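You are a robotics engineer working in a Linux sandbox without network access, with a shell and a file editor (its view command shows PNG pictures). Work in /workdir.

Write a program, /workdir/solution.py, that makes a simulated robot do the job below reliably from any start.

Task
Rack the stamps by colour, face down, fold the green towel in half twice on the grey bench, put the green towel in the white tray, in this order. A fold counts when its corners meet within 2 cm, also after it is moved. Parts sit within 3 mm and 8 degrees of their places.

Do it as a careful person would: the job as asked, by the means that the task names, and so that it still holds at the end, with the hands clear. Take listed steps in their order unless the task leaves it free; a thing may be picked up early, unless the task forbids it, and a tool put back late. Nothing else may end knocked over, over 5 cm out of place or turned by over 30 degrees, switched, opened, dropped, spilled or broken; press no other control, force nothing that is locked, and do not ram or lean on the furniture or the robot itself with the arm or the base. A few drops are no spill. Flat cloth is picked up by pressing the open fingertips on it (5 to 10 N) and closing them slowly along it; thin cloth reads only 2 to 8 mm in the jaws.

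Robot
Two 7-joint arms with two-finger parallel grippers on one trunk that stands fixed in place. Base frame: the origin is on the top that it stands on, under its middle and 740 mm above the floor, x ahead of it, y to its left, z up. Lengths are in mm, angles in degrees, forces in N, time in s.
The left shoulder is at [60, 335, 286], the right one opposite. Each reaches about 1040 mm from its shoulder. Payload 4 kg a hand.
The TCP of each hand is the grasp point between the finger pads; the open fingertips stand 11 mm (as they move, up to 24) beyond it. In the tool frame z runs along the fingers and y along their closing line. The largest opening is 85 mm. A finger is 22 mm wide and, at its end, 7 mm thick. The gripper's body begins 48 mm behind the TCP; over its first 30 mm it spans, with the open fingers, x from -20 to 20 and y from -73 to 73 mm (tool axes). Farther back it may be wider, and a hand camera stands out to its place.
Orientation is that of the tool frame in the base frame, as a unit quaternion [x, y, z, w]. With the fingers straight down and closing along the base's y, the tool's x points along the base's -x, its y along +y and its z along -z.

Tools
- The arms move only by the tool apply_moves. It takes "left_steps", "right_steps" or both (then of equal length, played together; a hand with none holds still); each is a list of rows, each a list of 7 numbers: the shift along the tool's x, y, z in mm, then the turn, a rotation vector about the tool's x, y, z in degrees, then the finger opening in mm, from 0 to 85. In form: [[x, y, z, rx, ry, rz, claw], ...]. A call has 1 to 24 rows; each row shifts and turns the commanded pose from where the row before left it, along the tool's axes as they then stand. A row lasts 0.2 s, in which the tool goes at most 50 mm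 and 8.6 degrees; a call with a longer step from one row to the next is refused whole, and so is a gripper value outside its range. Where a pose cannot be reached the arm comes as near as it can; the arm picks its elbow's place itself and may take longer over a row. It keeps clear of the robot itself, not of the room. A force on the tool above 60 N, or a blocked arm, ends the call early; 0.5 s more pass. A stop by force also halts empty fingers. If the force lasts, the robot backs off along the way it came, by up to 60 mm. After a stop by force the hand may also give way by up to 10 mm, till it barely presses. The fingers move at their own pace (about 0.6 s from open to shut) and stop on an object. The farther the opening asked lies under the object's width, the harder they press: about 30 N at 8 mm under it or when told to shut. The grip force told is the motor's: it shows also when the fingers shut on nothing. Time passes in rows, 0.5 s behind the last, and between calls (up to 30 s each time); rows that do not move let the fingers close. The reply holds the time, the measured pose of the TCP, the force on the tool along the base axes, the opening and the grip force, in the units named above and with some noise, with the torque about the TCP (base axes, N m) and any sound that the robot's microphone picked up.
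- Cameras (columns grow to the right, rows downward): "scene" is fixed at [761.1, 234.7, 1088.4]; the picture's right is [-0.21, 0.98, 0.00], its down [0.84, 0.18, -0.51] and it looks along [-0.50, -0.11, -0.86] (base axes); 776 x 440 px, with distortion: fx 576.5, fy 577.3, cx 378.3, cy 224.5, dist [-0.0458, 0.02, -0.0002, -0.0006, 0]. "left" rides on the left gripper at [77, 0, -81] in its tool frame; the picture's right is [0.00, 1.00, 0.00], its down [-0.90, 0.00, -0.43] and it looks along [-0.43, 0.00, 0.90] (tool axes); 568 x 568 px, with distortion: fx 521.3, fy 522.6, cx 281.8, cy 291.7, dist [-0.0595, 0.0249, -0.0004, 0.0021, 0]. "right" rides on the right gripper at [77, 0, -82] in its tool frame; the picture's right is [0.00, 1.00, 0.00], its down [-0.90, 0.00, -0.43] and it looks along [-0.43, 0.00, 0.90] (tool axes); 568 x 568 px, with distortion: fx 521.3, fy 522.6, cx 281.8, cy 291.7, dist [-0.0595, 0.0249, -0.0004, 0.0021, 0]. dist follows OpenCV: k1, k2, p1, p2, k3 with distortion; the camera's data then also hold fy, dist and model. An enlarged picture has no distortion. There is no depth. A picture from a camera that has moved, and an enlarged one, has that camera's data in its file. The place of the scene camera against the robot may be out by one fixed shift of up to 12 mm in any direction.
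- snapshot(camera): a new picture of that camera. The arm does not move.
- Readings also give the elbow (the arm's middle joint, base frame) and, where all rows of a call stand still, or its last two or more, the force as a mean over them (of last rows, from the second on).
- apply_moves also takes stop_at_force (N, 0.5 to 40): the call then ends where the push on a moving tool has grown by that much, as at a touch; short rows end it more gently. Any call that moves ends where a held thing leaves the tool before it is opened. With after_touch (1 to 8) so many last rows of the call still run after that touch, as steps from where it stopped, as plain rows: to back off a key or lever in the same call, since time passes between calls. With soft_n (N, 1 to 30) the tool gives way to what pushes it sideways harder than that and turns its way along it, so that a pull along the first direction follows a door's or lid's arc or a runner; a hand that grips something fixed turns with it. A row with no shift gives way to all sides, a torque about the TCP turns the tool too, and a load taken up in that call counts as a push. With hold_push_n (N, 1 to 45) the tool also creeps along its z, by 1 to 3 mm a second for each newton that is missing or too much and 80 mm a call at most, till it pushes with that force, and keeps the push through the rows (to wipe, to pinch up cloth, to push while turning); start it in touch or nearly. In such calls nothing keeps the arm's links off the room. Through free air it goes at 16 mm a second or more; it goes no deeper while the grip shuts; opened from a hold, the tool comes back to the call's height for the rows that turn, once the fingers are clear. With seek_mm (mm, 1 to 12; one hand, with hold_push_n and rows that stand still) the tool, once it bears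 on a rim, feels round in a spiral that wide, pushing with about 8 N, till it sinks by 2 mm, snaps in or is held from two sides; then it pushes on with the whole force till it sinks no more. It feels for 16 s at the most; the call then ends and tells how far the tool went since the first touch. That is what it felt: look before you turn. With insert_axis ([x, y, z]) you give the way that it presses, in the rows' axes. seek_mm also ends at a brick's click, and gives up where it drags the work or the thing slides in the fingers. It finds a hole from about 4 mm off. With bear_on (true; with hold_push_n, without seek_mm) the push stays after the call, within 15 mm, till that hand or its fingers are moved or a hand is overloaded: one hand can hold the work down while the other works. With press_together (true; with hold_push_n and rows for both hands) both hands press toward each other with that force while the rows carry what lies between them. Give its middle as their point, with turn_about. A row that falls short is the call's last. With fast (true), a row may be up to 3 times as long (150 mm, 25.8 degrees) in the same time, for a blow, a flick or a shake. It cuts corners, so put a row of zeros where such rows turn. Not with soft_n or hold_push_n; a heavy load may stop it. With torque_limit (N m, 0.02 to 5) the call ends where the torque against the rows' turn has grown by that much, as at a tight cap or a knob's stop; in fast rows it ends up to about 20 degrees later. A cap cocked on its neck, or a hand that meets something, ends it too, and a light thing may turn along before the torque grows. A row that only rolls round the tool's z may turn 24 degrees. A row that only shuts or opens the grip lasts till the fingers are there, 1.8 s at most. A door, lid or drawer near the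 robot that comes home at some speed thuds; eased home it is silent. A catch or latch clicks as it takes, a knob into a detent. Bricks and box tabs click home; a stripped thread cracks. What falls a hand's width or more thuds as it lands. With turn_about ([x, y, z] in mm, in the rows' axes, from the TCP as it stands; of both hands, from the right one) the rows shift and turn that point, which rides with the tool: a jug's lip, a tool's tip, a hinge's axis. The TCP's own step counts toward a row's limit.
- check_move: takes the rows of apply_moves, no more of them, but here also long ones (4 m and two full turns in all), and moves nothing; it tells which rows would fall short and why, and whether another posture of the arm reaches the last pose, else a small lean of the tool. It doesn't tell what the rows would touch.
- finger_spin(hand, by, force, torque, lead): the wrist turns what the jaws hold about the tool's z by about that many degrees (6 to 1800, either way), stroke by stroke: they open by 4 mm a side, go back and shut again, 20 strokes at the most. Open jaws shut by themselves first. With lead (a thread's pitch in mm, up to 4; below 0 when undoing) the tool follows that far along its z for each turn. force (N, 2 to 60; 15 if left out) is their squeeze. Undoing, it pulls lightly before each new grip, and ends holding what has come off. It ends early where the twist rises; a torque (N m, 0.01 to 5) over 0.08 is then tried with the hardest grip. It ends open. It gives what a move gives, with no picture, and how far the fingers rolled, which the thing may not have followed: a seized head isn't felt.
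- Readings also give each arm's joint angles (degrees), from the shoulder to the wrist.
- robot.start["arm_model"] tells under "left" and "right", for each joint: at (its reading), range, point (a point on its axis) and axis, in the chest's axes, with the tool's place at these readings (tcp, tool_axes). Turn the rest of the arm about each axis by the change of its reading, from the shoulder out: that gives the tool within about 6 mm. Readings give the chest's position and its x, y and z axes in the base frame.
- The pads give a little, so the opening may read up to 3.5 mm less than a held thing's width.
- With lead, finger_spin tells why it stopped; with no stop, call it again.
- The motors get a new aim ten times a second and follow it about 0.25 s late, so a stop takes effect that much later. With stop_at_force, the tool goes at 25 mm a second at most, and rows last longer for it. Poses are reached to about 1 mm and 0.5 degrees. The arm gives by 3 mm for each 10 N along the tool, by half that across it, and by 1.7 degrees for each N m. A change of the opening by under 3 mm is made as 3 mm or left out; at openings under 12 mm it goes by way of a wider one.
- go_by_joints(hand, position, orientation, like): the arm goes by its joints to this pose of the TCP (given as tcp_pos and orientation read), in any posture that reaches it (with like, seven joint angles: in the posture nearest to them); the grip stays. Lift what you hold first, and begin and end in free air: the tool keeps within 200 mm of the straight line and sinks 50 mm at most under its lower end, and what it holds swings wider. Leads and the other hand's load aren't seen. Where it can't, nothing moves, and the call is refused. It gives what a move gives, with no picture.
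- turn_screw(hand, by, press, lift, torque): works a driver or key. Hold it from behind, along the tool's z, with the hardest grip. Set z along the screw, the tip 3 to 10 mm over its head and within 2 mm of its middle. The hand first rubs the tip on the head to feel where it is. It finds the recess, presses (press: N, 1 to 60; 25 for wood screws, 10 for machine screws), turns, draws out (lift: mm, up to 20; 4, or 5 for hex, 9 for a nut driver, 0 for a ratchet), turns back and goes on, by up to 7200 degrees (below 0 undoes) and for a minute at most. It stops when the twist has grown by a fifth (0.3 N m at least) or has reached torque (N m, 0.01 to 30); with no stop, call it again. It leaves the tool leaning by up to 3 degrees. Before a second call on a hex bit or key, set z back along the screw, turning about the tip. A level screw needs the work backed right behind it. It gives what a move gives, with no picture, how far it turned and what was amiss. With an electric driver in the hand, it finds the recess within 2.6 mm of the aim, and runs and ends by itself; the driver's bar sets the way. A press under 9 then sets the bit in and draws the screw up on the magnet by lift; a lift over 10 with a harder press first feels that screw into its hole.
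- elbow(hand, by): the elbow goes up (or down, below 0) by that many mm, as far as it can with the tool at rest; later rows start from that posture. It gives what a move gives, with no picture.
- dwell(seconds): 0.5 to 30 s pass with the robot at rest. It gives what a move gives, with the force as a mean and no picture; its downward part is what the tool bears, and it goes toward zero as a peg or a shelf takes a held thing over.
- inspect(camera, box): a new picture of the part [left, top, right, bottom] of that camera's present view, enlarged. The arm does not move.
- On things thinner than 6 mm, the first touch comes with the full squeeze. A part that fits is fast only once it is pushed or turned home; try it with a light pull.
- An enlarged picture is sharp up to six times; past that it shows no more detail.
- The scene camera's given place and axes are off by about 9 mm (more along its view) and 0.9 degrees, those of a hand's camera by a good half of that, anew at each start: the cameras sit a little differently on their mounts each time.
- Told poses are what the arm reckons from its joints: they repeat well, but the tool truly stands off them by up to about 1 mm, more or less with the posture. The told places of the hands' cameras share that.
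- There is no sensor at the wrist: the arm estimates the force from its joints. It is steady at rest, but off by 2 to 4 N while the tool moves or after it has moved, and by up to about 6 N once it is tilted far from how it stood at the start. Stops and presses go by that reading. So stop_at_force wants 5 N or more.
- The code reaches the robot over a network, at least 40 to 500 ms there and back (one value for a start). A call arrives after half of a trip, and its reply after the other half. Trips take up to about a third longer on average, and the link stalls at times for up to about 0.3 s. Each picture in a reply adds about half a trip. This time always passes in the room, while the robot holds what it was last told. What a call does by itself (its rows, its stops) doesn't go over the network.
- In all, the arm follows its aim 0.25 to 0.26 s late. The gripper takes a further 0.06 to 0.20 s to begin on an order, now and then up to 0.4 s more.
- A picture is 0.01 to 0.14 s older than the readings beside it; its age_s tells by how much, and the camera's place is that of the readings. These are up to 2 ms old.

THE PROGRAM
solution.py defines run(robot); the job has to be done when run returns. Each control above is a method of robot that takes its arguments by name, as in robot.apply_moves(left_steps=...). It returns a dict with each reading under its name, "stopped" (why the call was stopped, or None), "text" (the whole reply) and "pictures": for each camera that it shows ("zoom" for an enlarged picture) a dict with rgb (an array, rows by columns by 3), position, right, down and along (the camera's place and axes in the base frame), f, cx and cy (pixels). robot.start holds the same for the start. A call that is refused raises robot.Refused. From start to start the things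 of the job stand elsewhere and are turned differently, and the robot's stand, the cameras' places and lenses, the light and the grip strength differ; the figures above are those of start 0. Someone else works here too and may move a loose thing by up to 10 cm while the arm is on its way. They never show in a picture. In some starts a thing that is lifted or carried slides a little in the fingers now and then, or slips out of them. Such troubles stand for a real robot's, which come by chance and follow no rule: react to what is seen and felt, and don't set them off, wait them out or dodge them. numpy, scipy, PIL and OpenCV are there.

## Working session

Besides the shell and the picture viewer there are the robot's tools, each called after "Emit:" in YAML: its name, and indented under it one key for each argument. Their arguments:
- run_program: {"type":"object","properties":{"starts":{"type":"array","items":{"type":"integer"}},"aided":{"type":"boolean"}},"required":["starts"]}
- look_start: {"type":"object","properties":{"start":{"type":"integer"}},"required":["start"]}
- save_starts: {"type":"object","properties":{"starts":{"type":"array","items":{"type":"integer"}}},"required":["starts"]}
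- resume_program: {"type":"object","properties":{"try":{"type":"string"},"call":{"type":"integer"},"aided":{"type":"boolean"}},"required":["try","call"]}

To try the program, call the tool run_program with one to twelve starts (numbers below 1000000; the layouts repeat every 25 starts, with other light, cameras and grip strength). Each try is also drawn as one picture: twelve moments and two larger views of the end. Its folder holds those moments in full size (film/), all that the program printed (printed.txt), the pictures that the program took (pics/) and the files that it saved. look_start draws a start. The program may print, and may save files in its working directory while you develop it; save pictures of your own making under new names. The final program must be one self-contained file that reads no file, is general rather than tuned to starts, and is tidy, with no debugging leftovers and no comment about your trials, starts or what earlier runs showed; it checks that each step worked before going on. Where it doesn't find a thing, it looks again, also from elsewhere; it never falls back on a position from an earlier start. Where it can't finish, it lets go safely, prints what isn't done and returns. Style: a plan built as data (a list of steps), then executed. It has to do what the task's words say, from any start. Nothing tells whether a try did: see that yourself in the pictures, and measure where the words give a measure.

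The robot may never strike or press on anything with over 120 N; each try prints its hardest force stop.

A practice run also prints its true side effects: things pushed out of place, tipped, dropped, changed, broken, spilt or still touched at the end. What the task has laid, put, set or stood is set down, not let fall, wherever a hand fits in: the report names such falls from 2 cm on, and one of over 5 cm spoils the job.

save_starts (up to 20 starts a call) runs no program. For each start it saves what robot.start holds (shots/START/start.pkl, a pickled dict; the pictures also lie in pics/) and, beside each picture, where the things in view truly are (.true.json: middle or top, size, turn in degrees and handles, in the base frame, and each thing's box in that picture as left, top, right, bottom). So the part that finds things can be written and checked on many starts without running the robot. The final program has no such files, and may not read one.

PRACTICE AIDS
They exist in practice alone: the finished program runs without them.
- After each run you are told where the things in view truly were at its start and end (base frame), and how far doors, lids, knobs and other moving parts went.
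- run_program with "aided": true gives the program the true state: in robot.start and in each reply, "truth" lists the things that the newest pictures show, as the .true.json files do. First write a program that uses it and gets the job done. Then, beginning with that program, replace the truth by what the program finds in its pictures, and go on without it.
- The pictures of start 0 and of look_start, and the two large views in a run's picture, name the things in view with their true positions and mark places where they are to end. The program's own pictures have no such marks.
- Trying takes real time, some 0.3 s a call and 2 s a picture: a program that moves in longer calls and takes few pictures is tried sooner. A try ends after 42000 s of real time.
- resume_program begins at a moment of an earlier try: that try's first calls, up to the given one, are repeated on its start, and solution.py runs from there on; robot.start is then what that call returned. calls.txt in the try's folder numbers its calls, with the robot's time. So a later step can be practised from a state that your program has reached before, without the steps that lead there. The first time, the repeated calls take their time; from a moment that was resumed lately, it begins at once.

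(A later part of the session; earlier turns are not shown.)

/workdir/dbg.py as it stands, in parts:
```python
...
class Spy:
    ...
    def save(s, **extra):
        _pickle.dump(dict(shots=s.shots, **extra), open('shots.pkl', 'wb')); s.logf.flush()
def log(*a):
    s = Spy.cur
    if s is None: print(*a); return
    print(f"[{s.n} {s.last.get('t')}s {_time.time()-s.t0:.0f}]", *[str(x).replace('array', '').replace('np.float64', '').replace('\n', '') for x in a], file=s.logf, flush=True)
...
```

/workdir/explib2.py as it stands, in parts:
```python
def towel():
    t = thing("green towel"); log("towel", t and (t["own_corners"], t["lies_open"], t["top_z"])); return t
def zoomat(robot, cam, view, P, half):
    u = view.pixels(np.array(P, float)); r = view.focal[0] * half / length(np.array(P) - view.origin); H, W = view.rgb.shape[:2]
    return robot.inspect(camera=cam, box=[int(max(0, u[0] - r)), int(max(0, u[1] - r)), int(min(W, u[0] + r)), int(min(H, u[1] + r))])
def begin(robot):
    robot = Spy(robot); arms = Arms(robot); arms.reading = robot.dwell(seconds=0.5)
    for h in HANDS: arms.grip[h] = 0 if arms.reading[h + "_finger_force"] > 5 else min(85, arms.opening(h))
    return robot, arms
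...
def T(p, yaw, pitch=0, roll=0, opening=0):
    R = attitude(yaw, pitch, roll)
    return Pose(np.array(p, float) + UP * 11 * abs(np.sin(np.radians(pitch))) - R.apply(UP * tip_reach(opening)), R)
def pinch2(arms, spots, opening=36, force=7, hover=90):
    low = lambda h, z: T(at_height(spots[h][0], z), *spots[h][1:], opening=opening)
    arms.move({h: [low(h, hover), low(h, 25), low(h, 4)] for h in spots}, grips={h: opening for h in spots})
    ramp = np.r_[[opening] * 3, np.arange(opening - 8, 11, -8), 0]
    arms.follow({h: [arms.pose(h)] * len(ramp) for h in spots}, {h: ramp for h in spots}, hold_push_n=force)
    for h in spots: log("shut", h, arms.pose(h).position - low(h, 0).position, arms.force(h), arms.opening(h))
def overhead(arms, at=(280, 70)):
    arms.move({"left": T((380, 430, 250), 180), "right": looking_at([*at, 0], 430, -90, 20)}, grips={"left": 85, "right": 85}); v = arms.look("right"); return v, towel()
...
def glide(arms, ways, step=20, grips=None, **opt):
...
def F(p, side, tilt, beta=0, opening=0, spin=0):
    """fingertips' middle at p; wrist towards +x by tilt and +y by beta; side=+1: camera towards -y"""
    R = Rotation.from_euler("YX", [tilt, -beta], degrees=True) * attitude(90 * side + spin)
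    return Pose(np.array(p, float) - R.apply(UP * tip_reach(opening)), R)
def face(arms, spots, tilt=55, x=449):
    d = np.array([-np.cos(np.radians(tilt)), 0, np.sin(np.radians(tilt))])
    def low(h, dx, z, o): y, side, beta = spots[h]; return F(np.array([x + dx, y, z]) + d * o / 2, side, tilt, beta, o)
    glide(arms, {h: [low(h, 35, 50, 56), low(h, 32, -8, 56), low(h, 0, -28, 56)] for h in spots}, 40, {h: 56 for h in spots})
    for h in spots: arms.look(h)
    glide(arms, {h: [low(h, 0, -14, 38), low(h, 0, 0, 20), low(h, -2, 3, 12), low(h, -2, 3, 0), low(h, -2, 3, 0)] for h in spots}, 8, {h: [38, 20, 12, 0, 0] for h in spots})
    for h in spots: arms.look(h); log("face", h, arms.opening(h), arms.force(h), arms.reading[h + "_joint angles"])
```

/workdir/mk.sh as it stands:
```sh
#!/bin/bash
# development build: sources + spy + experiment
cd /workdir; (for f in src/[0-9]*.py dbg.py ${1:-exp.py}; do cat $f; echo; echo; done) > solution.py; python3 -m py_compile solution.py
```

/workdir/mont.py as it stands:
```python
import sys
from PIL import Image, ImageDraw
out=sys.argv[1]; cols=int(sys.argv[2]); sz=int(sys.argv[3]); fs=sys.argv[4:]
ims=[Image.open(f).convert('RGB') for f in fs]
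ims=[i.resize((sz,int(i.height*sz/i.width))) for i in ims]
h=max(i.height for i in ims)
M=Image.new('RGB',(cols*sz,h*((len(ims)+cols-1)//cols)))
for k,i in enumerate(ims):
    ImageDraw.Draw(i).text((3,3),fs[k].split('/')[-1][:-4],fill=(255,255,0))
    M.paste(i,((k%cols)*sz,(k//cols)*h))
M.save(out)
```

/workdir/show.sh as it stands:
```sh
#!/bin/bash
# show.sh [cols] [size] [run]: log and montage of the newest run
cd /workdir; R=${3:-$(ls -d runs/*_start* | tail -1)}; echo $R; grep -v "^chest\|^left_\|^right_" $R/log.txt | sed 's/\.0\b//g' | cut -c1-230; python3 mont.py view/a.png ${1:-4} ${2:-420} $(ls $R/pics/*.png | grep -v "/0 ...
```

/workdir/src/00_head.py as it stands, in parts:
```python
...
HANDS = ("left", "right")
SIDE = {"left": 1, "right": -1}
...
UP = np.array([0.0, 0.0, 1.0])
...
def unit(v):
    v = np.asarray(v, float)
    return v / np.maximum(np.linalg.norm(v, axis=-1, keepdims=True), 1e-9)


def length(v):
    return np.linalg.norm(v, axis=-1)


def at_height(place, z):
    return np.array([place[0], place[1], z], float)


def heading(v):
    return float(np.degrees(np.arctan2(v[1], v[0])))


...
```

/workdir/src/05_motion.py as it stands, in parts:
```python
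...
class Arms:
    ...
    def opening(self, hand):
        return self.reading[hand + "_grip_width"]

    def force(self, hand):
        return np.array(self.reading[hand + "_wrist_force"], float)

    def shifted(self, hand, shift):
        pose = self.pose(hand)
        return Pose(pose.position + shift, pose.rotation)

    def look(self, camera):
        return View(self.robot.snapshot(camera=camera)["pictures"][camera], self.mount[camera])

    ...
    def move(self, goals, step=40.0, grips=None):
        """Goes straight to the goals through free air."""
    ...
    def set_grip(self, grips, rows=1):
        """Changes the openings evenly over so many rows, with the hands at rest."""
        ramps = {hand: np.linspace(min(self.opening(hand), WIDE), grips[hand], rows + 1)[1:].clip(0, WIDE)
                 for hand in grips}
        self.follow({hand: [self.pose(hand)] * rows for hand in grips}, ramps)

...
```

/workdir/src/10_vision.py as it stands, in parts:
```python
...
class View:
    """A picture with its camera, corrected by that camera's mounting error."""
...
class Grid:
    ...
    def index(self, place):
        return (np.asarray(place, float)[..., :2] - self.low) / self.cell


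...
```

```bash
cd /workdir && ./show.sh 4 420
```

```text
runs/017_start13
[4 380.3s 21] towel ([[510, -97, -48], [474, 174, -30], [480, 189, 312], [479, -98, 310]], 0.12, 328)
[6 384.1s 34] towel ([[470, -98, -94], [473, 174, -80], [249, 189, 172], [250, -98, 169]], 0.54, 188)
[8 386.0s 43] towel ([[425, -103, 6], [422, 181, 4], [175, 188, 172], [164, -98, 169]], 0.66, 188)
[8 386.0s 43] {'right': -86, 'left': -75}
[10 387.7s 51] towel ([[425, -103, 6], [422, 181, 4], [221, 189, 172], [207, -97, 169]], 0.57, 188)
[10 387.7s 51] {'right': 43, 'left': 46}
[16 396.2s 72] towel ([[425, -103, 6], [422, 181, 4], [159, 185, 2], [158, -100, 7]], 0.7, 27)
```

View /workdir/view/a.png

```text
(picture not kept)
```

```bash
cd /workdir
tail -1 runs/017_start13/calls.txt; cat > exp2.py <<'EOF'
def run(robot):
    robot, arms = begin(robot)
    try:
        sc = View(robot.snapshot(camera="scene")["pictures"]["scene"]); t = towel(); Y = 25
        a, b = np.array(t["own_corners"][0]), np.array(t["own_corners"][1]); e = unit(at_height(b - a, 0)); n = np.cross(UP, e); th = heading(e)
        pinch2(arms, {"left": (b - 14 * e + 12 * n, th), "right": (a + 14 * e + 12 * n, th - 180)}); arms.look("left"); arms.look("right")
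        L = length(b - a) - 28 + 4; log(L)
        pair = lambda pts: {h: [F((x[h] if isinstance(x, dict) else x, Y + SIDE[h] * L / 2, z), SIDE[h], t) for x, z, t in pts] for h in HANDS}
        glide(arms, pair([(400, 100, 0), (300, 250, 0), (330, 390, 0), (475, 390, 0), (475, 320, 0)]), 35); zoomat(robot, "scene", sc, [450, 50, 130], 280); towel(); log(arms.force("left"), arms.force("right"))
        glide(arms, pair([(330, 230, 0), (250, 170, 0), (165, 170, 0)]), 20); glide(arms, pair([(260, 165, 0), (330, 130, 0)]), 25); arms.look("left"); t = towel()
        X = {"right": 165 + 468 - t["own_corners"][3][0], "left": 165 + 468 - t["own_corners"][2][0]}; log(X)
        glide(arms, pair([(330, 250, 0), (400, 380, 0), (475, 380, 0), (475, 320, 0)]), 35)
        glide(arms, pair([(330, 230, 0), (250, 170, 0), (X, 170, 0)]), 20); glide(arms, pair([(290, 165, 0), (360, 130, 0)]), 25); arms.look("left"); t = towel()
        a, b = np.array(t["own_corners"][3]), np.array(t["own_corners"][2]); Y = (a[1] + b[1]) / 2
        glide(arms, pair([(420, 70, 20), (450, 12, 35)]), 15); arms.look("left"); towel()
        glide(arms, {h: [F((450, Y + SIDE[h] * L / 2, 12), SIDE[h], 35), F((458, Y + SIDE[h] * L / 2, 8), SIDE[h], 35), F((490, Y + SIDE[h] * L / 2, 20), SIDE[h], 35), F((490, Y + SIDE[h] * L / 2, 120), SIDE[h], 0)] for h in HANDS}, 15, {h: 24 for h in HANDS})
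        overhead(arms, (370, 25)); zoomat(robot, "scene", sc, [380, 25, 0], 200)
    except Trouble as e:
        log("TROUBLE", e)
    finally:
        robot.save(mount=arms.mount)
EOF
./mk.sh "explib2.py exp2.py"
```

```text
247 396.3 s snapshot
```

Emit:
resume_program:
  try: "017_start13"
  call: 247
  aided: true

```text
start 13: the program ran to its end; ended at 443 s after 21 calls; force stops 0; side effects: none; picture: runs/018_start13/film.png
truly, at the start (base frame, mm): red clay stamp middle [337.0, -38.0, 25.0], turned -29.0 degrees; orange clay stamp middle [75.0, -256.0, 25.0], turned -54.0 degrees; yellow clay stamp middle [268.0, -307.0, 25.0], turned 21.0 degrees; green clay stamp middle [229.0, -112.0, 25.0], turned -45.0 degrees; blue clay stamp middle [226.0, -226.0, 25.0], turned 64.0 degrees; purple clay stamp middle [323.0, -157.0, 25.0], turned 66.0 degrees; pink clay stamp middle [367.0, -250.0, 25.0], turned 57.0 degrees; white clay stamp middle [240.0, -163.0, 25.0], turned 125.0 degrees; black clay stamp middle [240.0, 18.0, 25.0], turned -5.0 degrees; green towel middle [179.0, 123.0, 20.0], its own corners [[291.0, 185.0, 1.0], [193.0, 156.0, 1.0], [12.0, 123.0, 1.0], [120.0, 16.0, 1.0]], 27% lying open; grey bench top [100.0, 150.0, 0.0], turned 90.0 degrees; towel tray top [250.0, 510.0, 4.0], turned 90.0 degrees
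truly, at the end (base frame, mm): red clay stamp middle [97.0, -214.0, 33.0], turned 16.0 degrees; orange clay stamp middle [96.0, -170.0, 33.0], turned 79.0 degrees; yellow clay stamp middle [96.0, -127.0, 33.0], turned 20.0 degrees; green clay stamp middle [140.0, -214.0, 33.0], turned 59.0 degrees; blue clay stamp middle [139.0, -170.0, 33.0], turned 78.0 degrees; purple clay stamp middle [140.0, -127.0, 33.0], turned 51.0 degrees; pink clay stamp middle [184.0, -214.0, 33.0], turned 12.0 degrees; white clay stamp middle [184.0, -170.0, 33.0], turned 125.0 degrees; black clay stamp middle [183.0, -125.0, 33.0], turned 85.0 degrees; green towel middle [401.0, 39.0, -6.0], its own corners [[468.0, -94.0, -38.0], [459.0, 190.0, -19.0], [460.0, 186.0, -64.0], [466.0, -100.0, -57.0]], 42% lying open; grey bench top [100.0, 150.0, 0.0], turned 90.0 degrees; towel tray top [250.0, 510.0, 4.0], turned 90.0 degrees; white tray middle [250.0, 510.0, 15.0], turned 90.0 degrees
```

```bash
cd /workdir && ./show.sh 4 420
```

```text
runs/018_start13
[2 397.5s 1] towel ([[425, -103, 6], [422, 181, 4], [159, 185, 2], [158, -100, 7]], 0.7, 27)
[4 409.8s 29] shut left [ 1.75 -0.47  3.28] [-2.4  0.6  7.3] 2.8
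[4 409.8s 29] shut right [2.75 0.63 2.88] [3.3 2.2 7.2] 3.2
[6 409.8s 31] 260.0228864017828
[8 415.2s 47] towel ([[476, -123, 331], [475, 171, 316], [463, 194, -44], [463, -92, -57]], 0.1, 333)
[8 415.2s 47] [-0.5  0.2 -0.8] [ 0.2 -0.1  1.9]
[11 422.3s 70] towel ([[331, -124, 144], [332, 171, 128], [414, 195, 1], [423, -90, 12]], 0.48, 145)
[11 422.3s 70] {'right': 210, 'left': 219}
[15 432.2s 98] towel ([[361, -123, 144], [361, 170, 128], [463, 186, -63], [465, -100, -57]], 0.41, 145)
[17 435.5s 113] towel ([[458, -105, 23], [449, 189, 11], [461, 186, -63], [466, -101, -57]], 0.41, 24)
[20 442.8s 125] towel ([[468, -94, -38], [459, 190, -19], [460, 186, -64], [466, -100, -57]], 0.42, 17)
```

View /workdir/view/a.png

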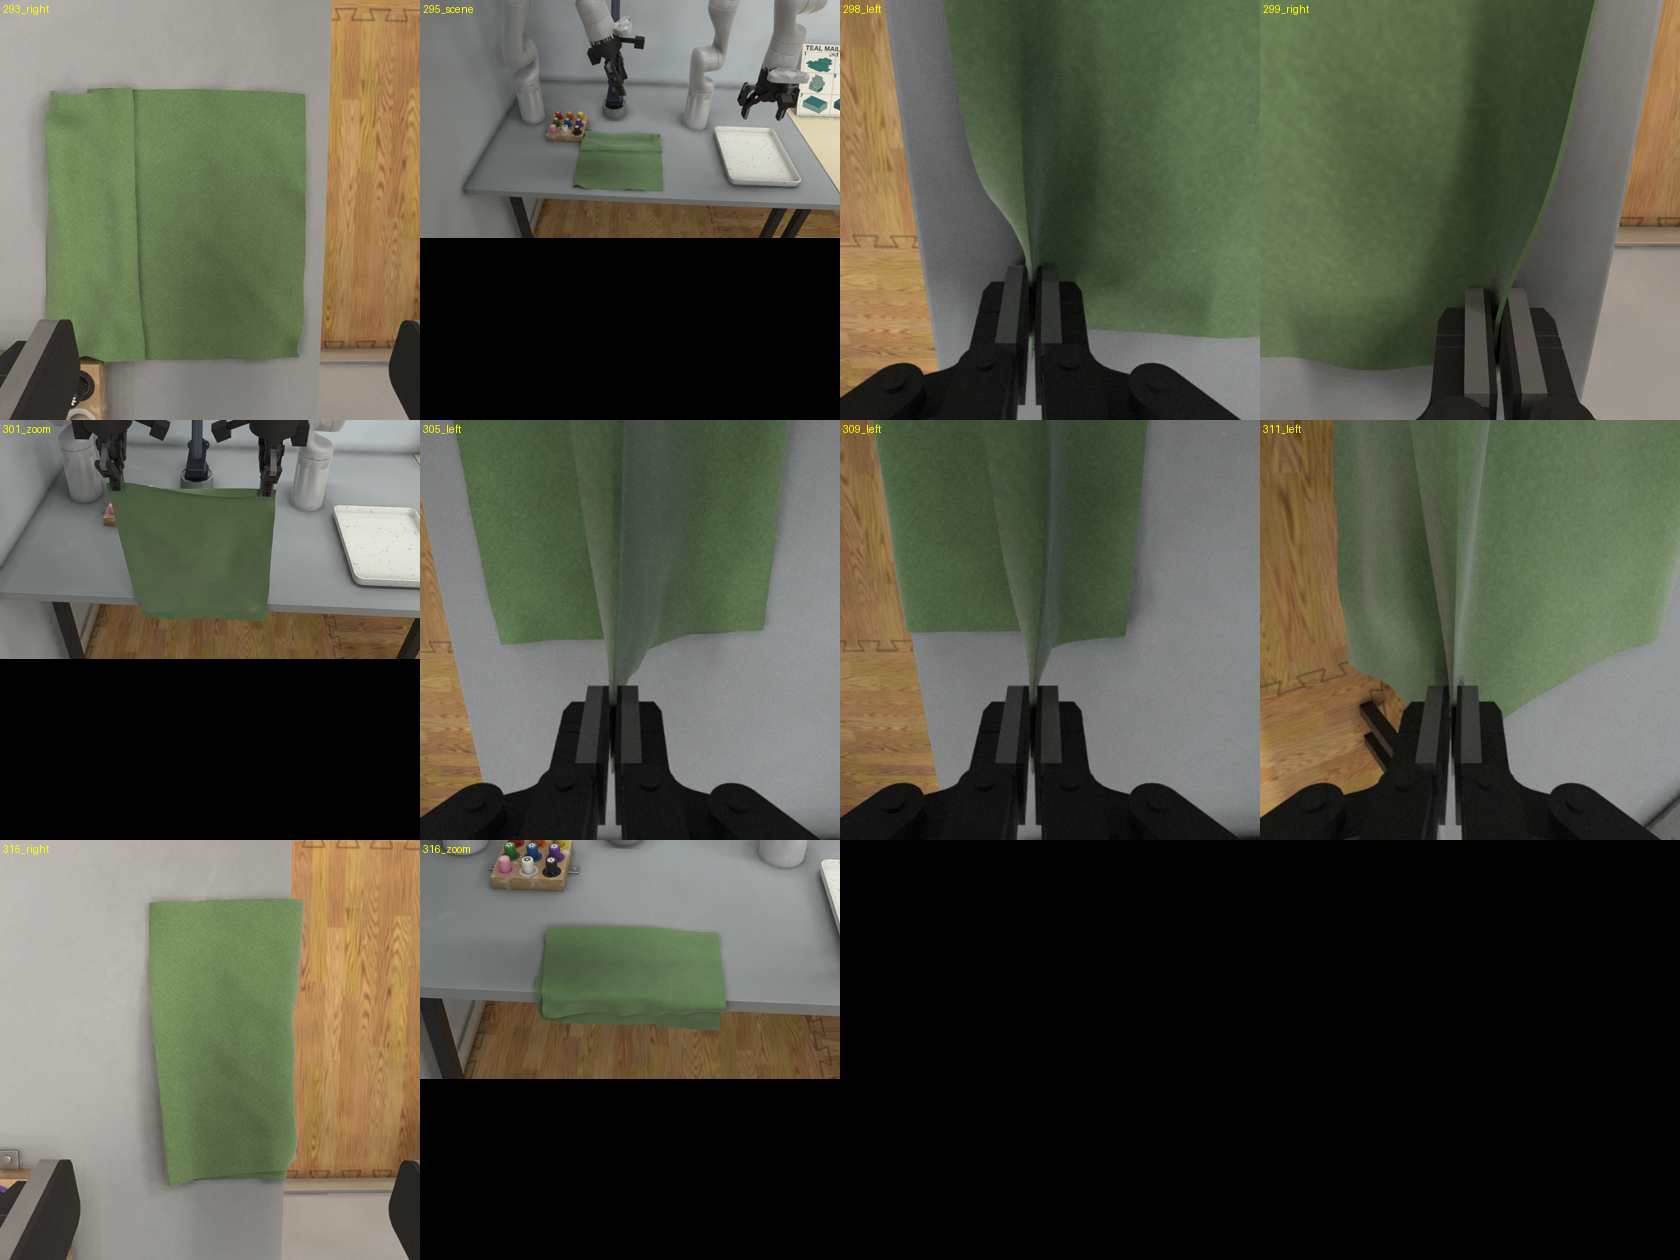

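```bash
cd /workdir
python3 - <<'EOF'
s=open('explib2.py').read()
s=s[:s.index('def face(')]+'''def face(arms, spots, tilt=55, x=449, o=56):
    d = np.array([-np.cos(np.radians(tilt)), 0, np.sin(np.radians(tilt))])
    def low(h, dx, z, o): y, side, beta = spots[h]; return F(np.array([x + dx + 11 * abs(np.sin(np.radians(beta))), y, z]) + d * o / 2, side, tilt, beta, o)
    glide(arms, {h: [low(h, 45, 40, 66), low(h, 42, -12, 66), low(h, 0, -40, 66)] for h in spots}, 40, {h: 66 for h in spots})
    for h in spots: arms.look(h)
    glide(arms, {h: [low(h, 0, -30, 66), low(h, 10, -12, 66), low(h, 0, -7, 66), low(h, 0, -1, 66)] for h in spots}, 7)
    for h in spots: arms.look(h)
    os = [48, 30, 12, 0, 0]
    glide(arms, {h: [low(h, 0, 1, o) for o in os] for h in spots}, 20, {h: os for h in spots})
    for h in spots: arms.look(h); log("face", h, arms.opening(h), arms.force(h), arms.reading[h + "_joint angles"])
'''
open('explib2.py','w').write(s)
EOF
cat > exp2.py <<'EOF'
def run(robot):
    robot, arms = begin(robot)
    try:
        sc = View(robot.snapshot(camera="scene")["pictures"]["scene"]); t = towel(); Y = 55; L = 260
        g = lambda v, h: v[h == "left"] if isinstance(v, tuple) else v
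        pair = lambda pts: {h: [F((g(x, h), Y + SIDE[h] * L / 2, g(z, h)), SIDE[h], t) for x, z, t in pts] for h in HANDS}
        glide(arms, pair([(330, 250, 0), (400, (386, 373), 0), (475, (386, 373), 0), (475, (326, 313), 0)]), 35)
        glide(arms, pair([((400, 406), (160, 150), 0), ((330, 343), 40, 10), ((200, 213), 25, 30), ((109, 122), 25, 38)]), 20); zoomat(robot, "scene", sc, [300, 55, 0], 250); towel()
        glide(arms, pair([((190, 200), (110, 100), 25), (280, (165, 152), 0), (360, (130, 117), 0)]), 25); arms.look("left"); t = towel()
        a, b = np.array(t["own_corners"][3]), np.array(t["own_corners"][2]); Y = (a[1] + b[1]) / 2
        glide(arms, pair([((420, 412), 65, 20), ((457, 444), 10, 40)]), 15); arms.look("left"); towel()
        arms.set_grip({h: 30 for h in HANDS}); arms.look("left"); towel()
        glide(arms, pair([(490, 22, 35), (490, 120, 0)]), 15)
        v, t = overhead(arms, (370, 55)); zoomat(robot, "scene", sc, [380, 55, 0], 200); log(t["corners"])
    except Trouble as e:
        log("TROUBLE", e)
    finally:
        robot.save(mount=arms.mount)
EOF
./mk.sh "explib2.py exp2.py"
```

```text
(no output)
```

Emit:
resume_program:
  try: "018_start13"
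  call: 258
  aided: true

```text
start 13: the program ran to its end; ended at 449 s after 16 calls; force stops 0; side effects: none; picture: runs/019_start13/film.png
truly, at the start (base frame, mm): red clay stamp middle [337.0, -38.0, 25.0], turned -29.0 degrees; orange clay stamp middle [75.0, -256.0, 25.0], turned -54.0 degrees; yellow clay stamp middle [268.0, -307.0, 25.0], turned 21.0 degrees; green clay stamp middle [229.0, -112.0, 25.0], turned -45.0 degrees; blue clay stamp middle [226.0, -226.0, 25.0], turned 64.0 degrees; purple clay stamp middle [323.0, -157.0, 25.0], turned 66.0 degrees; pink clay stamp middle [367.0, -250.0, 25.0], turned 57.0 degrees; white clay stamp middle [240.0, -163.0, 25.0], turned 125.0 degrees; black clay stamp middle [240.0, 18.0, 25.0], turned -5.0 degrees; green towel middle [179.0, 123.0, 20.0], its own corners [[291.0, 185.0, 1.0], [193.0, 156.0, 1.0], [12.0, 123.0, 1.0], [120.0, 16.0, 1.0]], 27% lying open; grey bench top [100.0, 150.0, 0.0], turned 90.0 degrees; towel tray top [250.0, 510.0, 4.0], turned 90.0 degrees
truly, at the end (base frame, mm): red clay stamp middle [97.0, -214.0, 33.0], turned 16.0 degrees; orange clay stamp middle [96.0, -170.0, 33.0], turned 79.0 degrees; yellow clay stamp middle [96.0, -127.0, 33.0], turned 20.0 degrees; green clay stamp middle [140.0, -214.0, 33.0], turned 59.0 degrees; blue clay stamp middle [139.0, -170.0, 33.0], turned 78.0 degrees; purple clay stamp middle [140.0, -127.0, 33.0], turned 51.0 degrees; pink clay stamp middle [184.0, -214.0, 33.0], turned 12.0 degrees; white clay stamp middle [184.0, -170.0, 33.0], turned 125.0 degrees; black clay stamp middle [183.0, -125.0, 33.0], turned 85.0 degrees; green towel middle [387.0, 70.0, -1.0], its own corners [[474.0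, -68.0, -31.0], [448.0, 219.0, 2.0], [468.0, 218.0, -26.0], [471.0, -71.0, -22.0]], 47% lying open; grey bench top [100.0, 150.0, 0.0], turned 90.0 degrees; towel tray top [250.0, 510.0, 4.0], turned 90.0 degrees; white tray middle [250.0, 510.0, 15.0], turned 90.0 degrees
```

```bash
cd /workdir && ./show.sh 4 420
```

```text
runs/019_start13
[2 423.5s 5] towel ([[331, -124, 144], [331, 171, 128], [414, 195, 1], [423, -90, 12]], 0.48, 146)
[6 434.1s 40] towel ([[118, -95, 39], [121, 203, 23], [473, 218, -7], [473, -70, -17]], 0.93, 39)
[8 437.4s 52] towel ([[361, -93, 144], [360, 201, 114], [472, 218, -9], [473, -70, -17]], 0.48, 144)
[10 440.6s 66] towel ([[468, -74, 23], [443, 219, 8], [467, 218, -26], [470, -69, -21]], 0.47, 23)
[12 442.1s 70] towel ([[488, -61, 26], [448, 220, 2], [468, 218, -26], [473, -69, -18]], 0.49, 26)
[15 449.2s 80] towel ([[474, -68, -31], [448, 219, 2], [468, 218, -26], [471, -71, -22]], 0.47, 16)
[16 449.2s 81] [[284, 216, 1], [298, -83, 16], [471, -71, -22], [468, 218, -26]]
```

View /workdir/view/a.png

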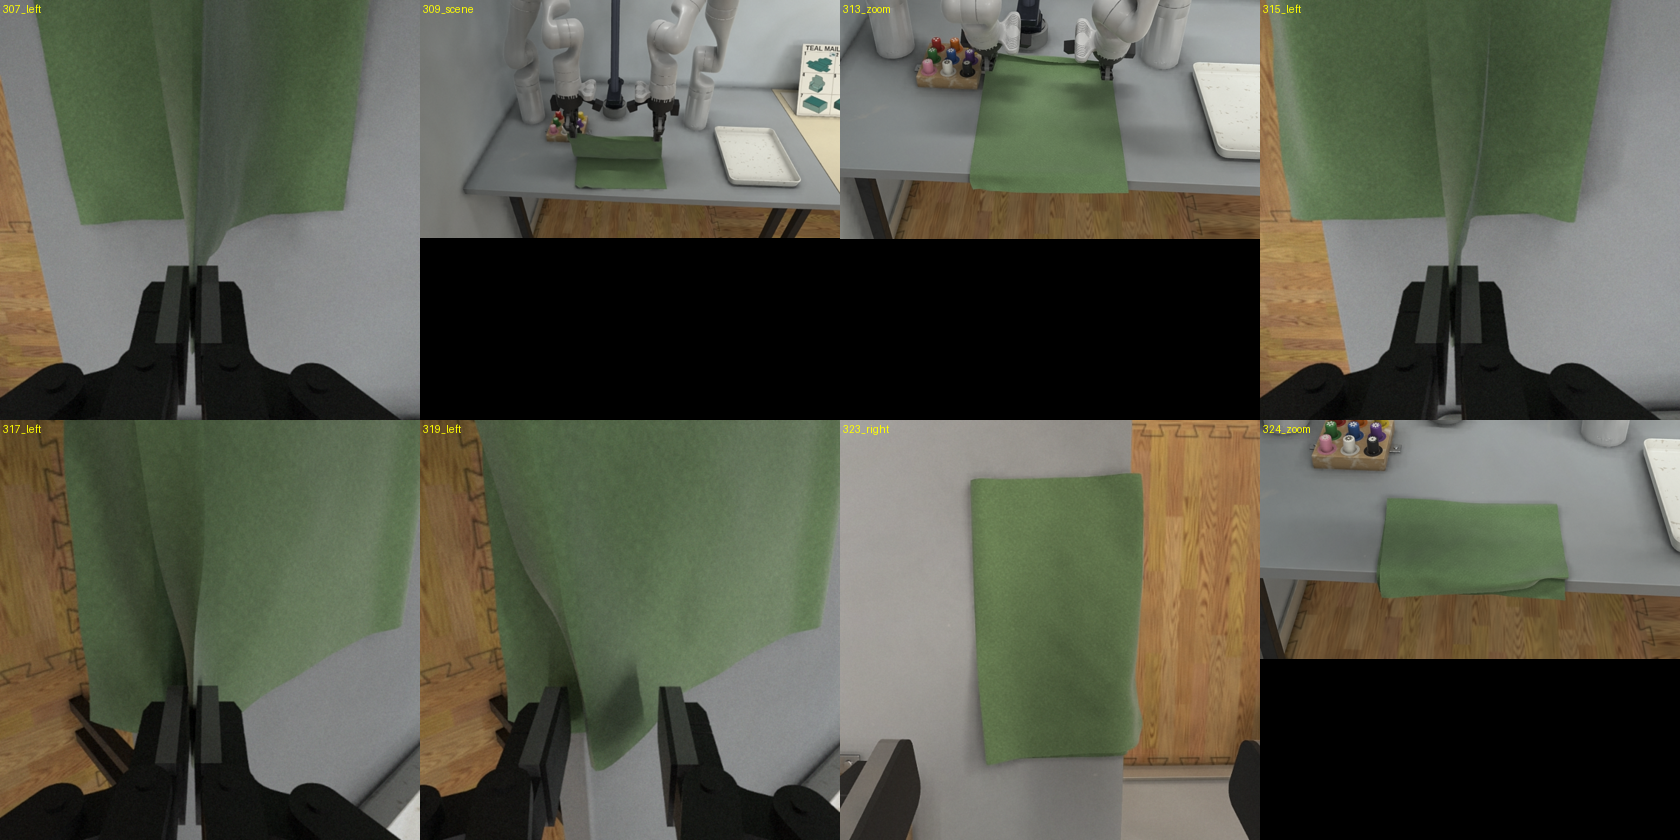

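```bash
cd /workdir && tail -1 runs/019_start13/calls.txt; cat > exp2.py <<'EOF'
def run(robot):
    robot, arms = begin(robot)
    try:
        sc = View(robot.snapshot(camera="scene")["pictures"]["scene"]); t = towel()
        glide(arms, {"right": [F((490, -56, 150), -1, 20)]}, 45)
        face(arms, {"right": (-55, -1, -10)}); towel()
        a, a2 = np.array([298., -83, 0]), np.array([284., 216, 0]); b, b2 = np.array([451., -55, 0]), np.array([451., 203, 0])
        arms.move({"left": T(a + [10, 100, 150], 0)})
        pinch2(arms, {"left": (a + [12, 12, 0], 0)}, 40); arms.look("left")
        def both(pts): return {"left": [T(a + [12, 0, 0] + (a2 - a) * s + z * UP, 0) for s, z in pts],
                               "right": [F(b + (b2 - b) * (s - 0.04) / 0.9 + (z - 4) * UP, -1, 55 - 22 * s, -10 - 14 * s, spin=-np.degrees(np.arctan2(z - 12, (0.49 - s) * 286))) for s, z in pts]}
        glide(arms, both([(0.12, 50), (0.3, 100), (0.5, 115)]), 15); zoomat(robot, "scene", sc, [380, 70, 50], 200); towel(); log(arms.opening("left"), arms.opening("right"))
        glide(arms, both([(0.7, 100), (0.86, 55), (0.94, 12)]), 15); arms.look("left"); arms.look("right"); towel()
        arms.set_grip({h: 36 for h in HANDS})
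        glide(arms, {"left": [arms.shifted("left", 30 * UP), arms.shifted("left", 100 * UP)], "right": [arms.shifted("right", np.array([40, 0, 30])), arms.shifted("right", np.array([20, -50, 100]))]}, 20)
        v, t = overhead(arms, (370, 100)); zoomat(robot, "scene", sc, [380, 140, 0], 150); log(t["corners"])
    except Trouble as e:
        log("TROUBLE", e)
    finally:
        robot.save(mount=arms.mount)
EOF
./mk.sh "explib2.py exp2.py"
```

```text
274 449.4 s inspect
```

Emit:
resume_program:
  try: "019_start13"
  call: 274
  aided: true

```text
start 13: the program ran to its end; ended at 491 s after 23 calls; force stops 0; side effects: none; picture: runs/020_start13/film.png
truly, at the start (base frame, mm): red clay stamp middle [337.0, -38.0, 25.0], turned -29.0 degrees; orange clay stamp middle [75.0, -256.0, 25.0], turned -54.0 degrees; yellow clay stamp middle [268.0, -307.0, 25.0], turned 21.0 degrees; green clay stamp middle [229.0, -112.0, 25.0], turned -45.0 degrees; blue clay stamp middle [226.0, -226.0, 25.0], turned 64.0 degrees; purple clay stamp middle [323.0, -157.0, 25.0], turned 66.0 degrees; pink clay stamp middle [367.0, -250.0, 25.0], turned 57.0 degrees; white clay stamp middle [240.0, -163.0, 25.0], turned 125.0 degrees; black clay stamp middle [240.0, 18.0, 25.0], turned -5.0 degrees; green towel middle [179.0, 123.0, 20.0], its own corners [[291.0, 185.0, 1.0], [193.0, 156.0, 1.0], [12.0, 123.0, 1.0], [120.0, 16.0, 1.0]], 27% lying open; grey bench top [100.0, 150.0, 0.0], turned 90.0 degrees; towel tray top [250.0, 510.0, 4.0], turned 90.0 degrees
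truly, at the end (base frame, mm): red clay stamp middle [97.0, -214.0, 33.0], turned 16.0 degrees; orange clay stamp middle [96.0, -170.0, 33.0], turned 79.0 degrees; yellow clay stamp middle [96.0, -127.0, 33.0], turned 20.0 degrees; green clay stamp middle [140.0, -214.0, 33.0], turned 59.0 degrees; blue clay stamp middle [139.0, -170.0, 33.0], turned 78.0 degrees; purple clay stamp middle [140.0, -127.0, 33.0], turned 51.0 degrees; pink clay stamp middle [184.0, -214.0, 33.0], turned 12.0 degrees; white clay stamp middle [184.0, -170.0, 33.0], turned 125.0 degrees; black clay stamp middle [183.0, -125.0, 33.0], turned 85.0 degrees; green towel middle [394.0, 157.0, 3.0], its own corners [[498.0, 222.0, -11.0], [455.0, 214.0, 2.0], [462.0, 212.0, -33.0], [466.0, 232.0, 3.0]], 26% lying open; grey bench top [100.0, 150.0, 0.0], turned 90.0 degrees; towel tray top [250.0, 510.0, 4.0], turned 90.0 degrees; white tray middle [250.0, 510.0, 15.0], turned 90.0 degrees
```

```bash
cd /workdir && ./show.sh 4 420
```

```text
runs/020_start13
[2 450.6s 2] towel ([[474, -68, -31], [448, 219, 2], [468, 218, -26], [471, -71, -22]], 0.47, 16)
[9 459.9s 20] face right 4.4 [ 0.9 -1.2  7.7] [12.1, 84.8, -23.7, 34.5, -7.3, 109.2, 60.1]
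[9 459.9s 20] towel ([[464, -66, 12], [449, 218, 2], [464, 216, -29], [459, -69, 8]], 0.47, 21)
[13 475.4s 93] shut left [ 1.4 -0.3  4.3] [0.6 0.5 7. ] 4.4
[15 479.2s 111] MISS {'left': (2.5), 'right': (4.3)} 
[16 479.2s 112] towel ([[455, 72, 124], [447, 212, 3], [472, 211, -21], [447, 74, 125]], 0.28, 132)
[16 479.2s 112] 2 2.8
[19 482.7s 134] towel ([[458, 205, 26], [440, 213, 1], [479, 212, -8], [458, 214, 25]], 0.23, 37)
[21 487.5s 150] MISS {'left': (3.7), 'right': (6.5)} 
[23 490.5s 152] [328.1 201.1 175.4] [-14.7, 14.9, -47.8, 122.7, 14.8, 48.2, 86.3] 
[23 490.5s 152] TROUBLE the left hand did not get to [380. 430. 274.]
```

View /workdir/view/a.png

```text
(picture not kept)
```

```bash
cd /workdir
python3 -c "
from PIL import Image
im=Image.open('runs/020_start13/film.png'); print(im.size); im.crop((0,600,1280,1000)).resize((1600,500)).save('view/a.png')"
```

```text
(1280, 1000)
```

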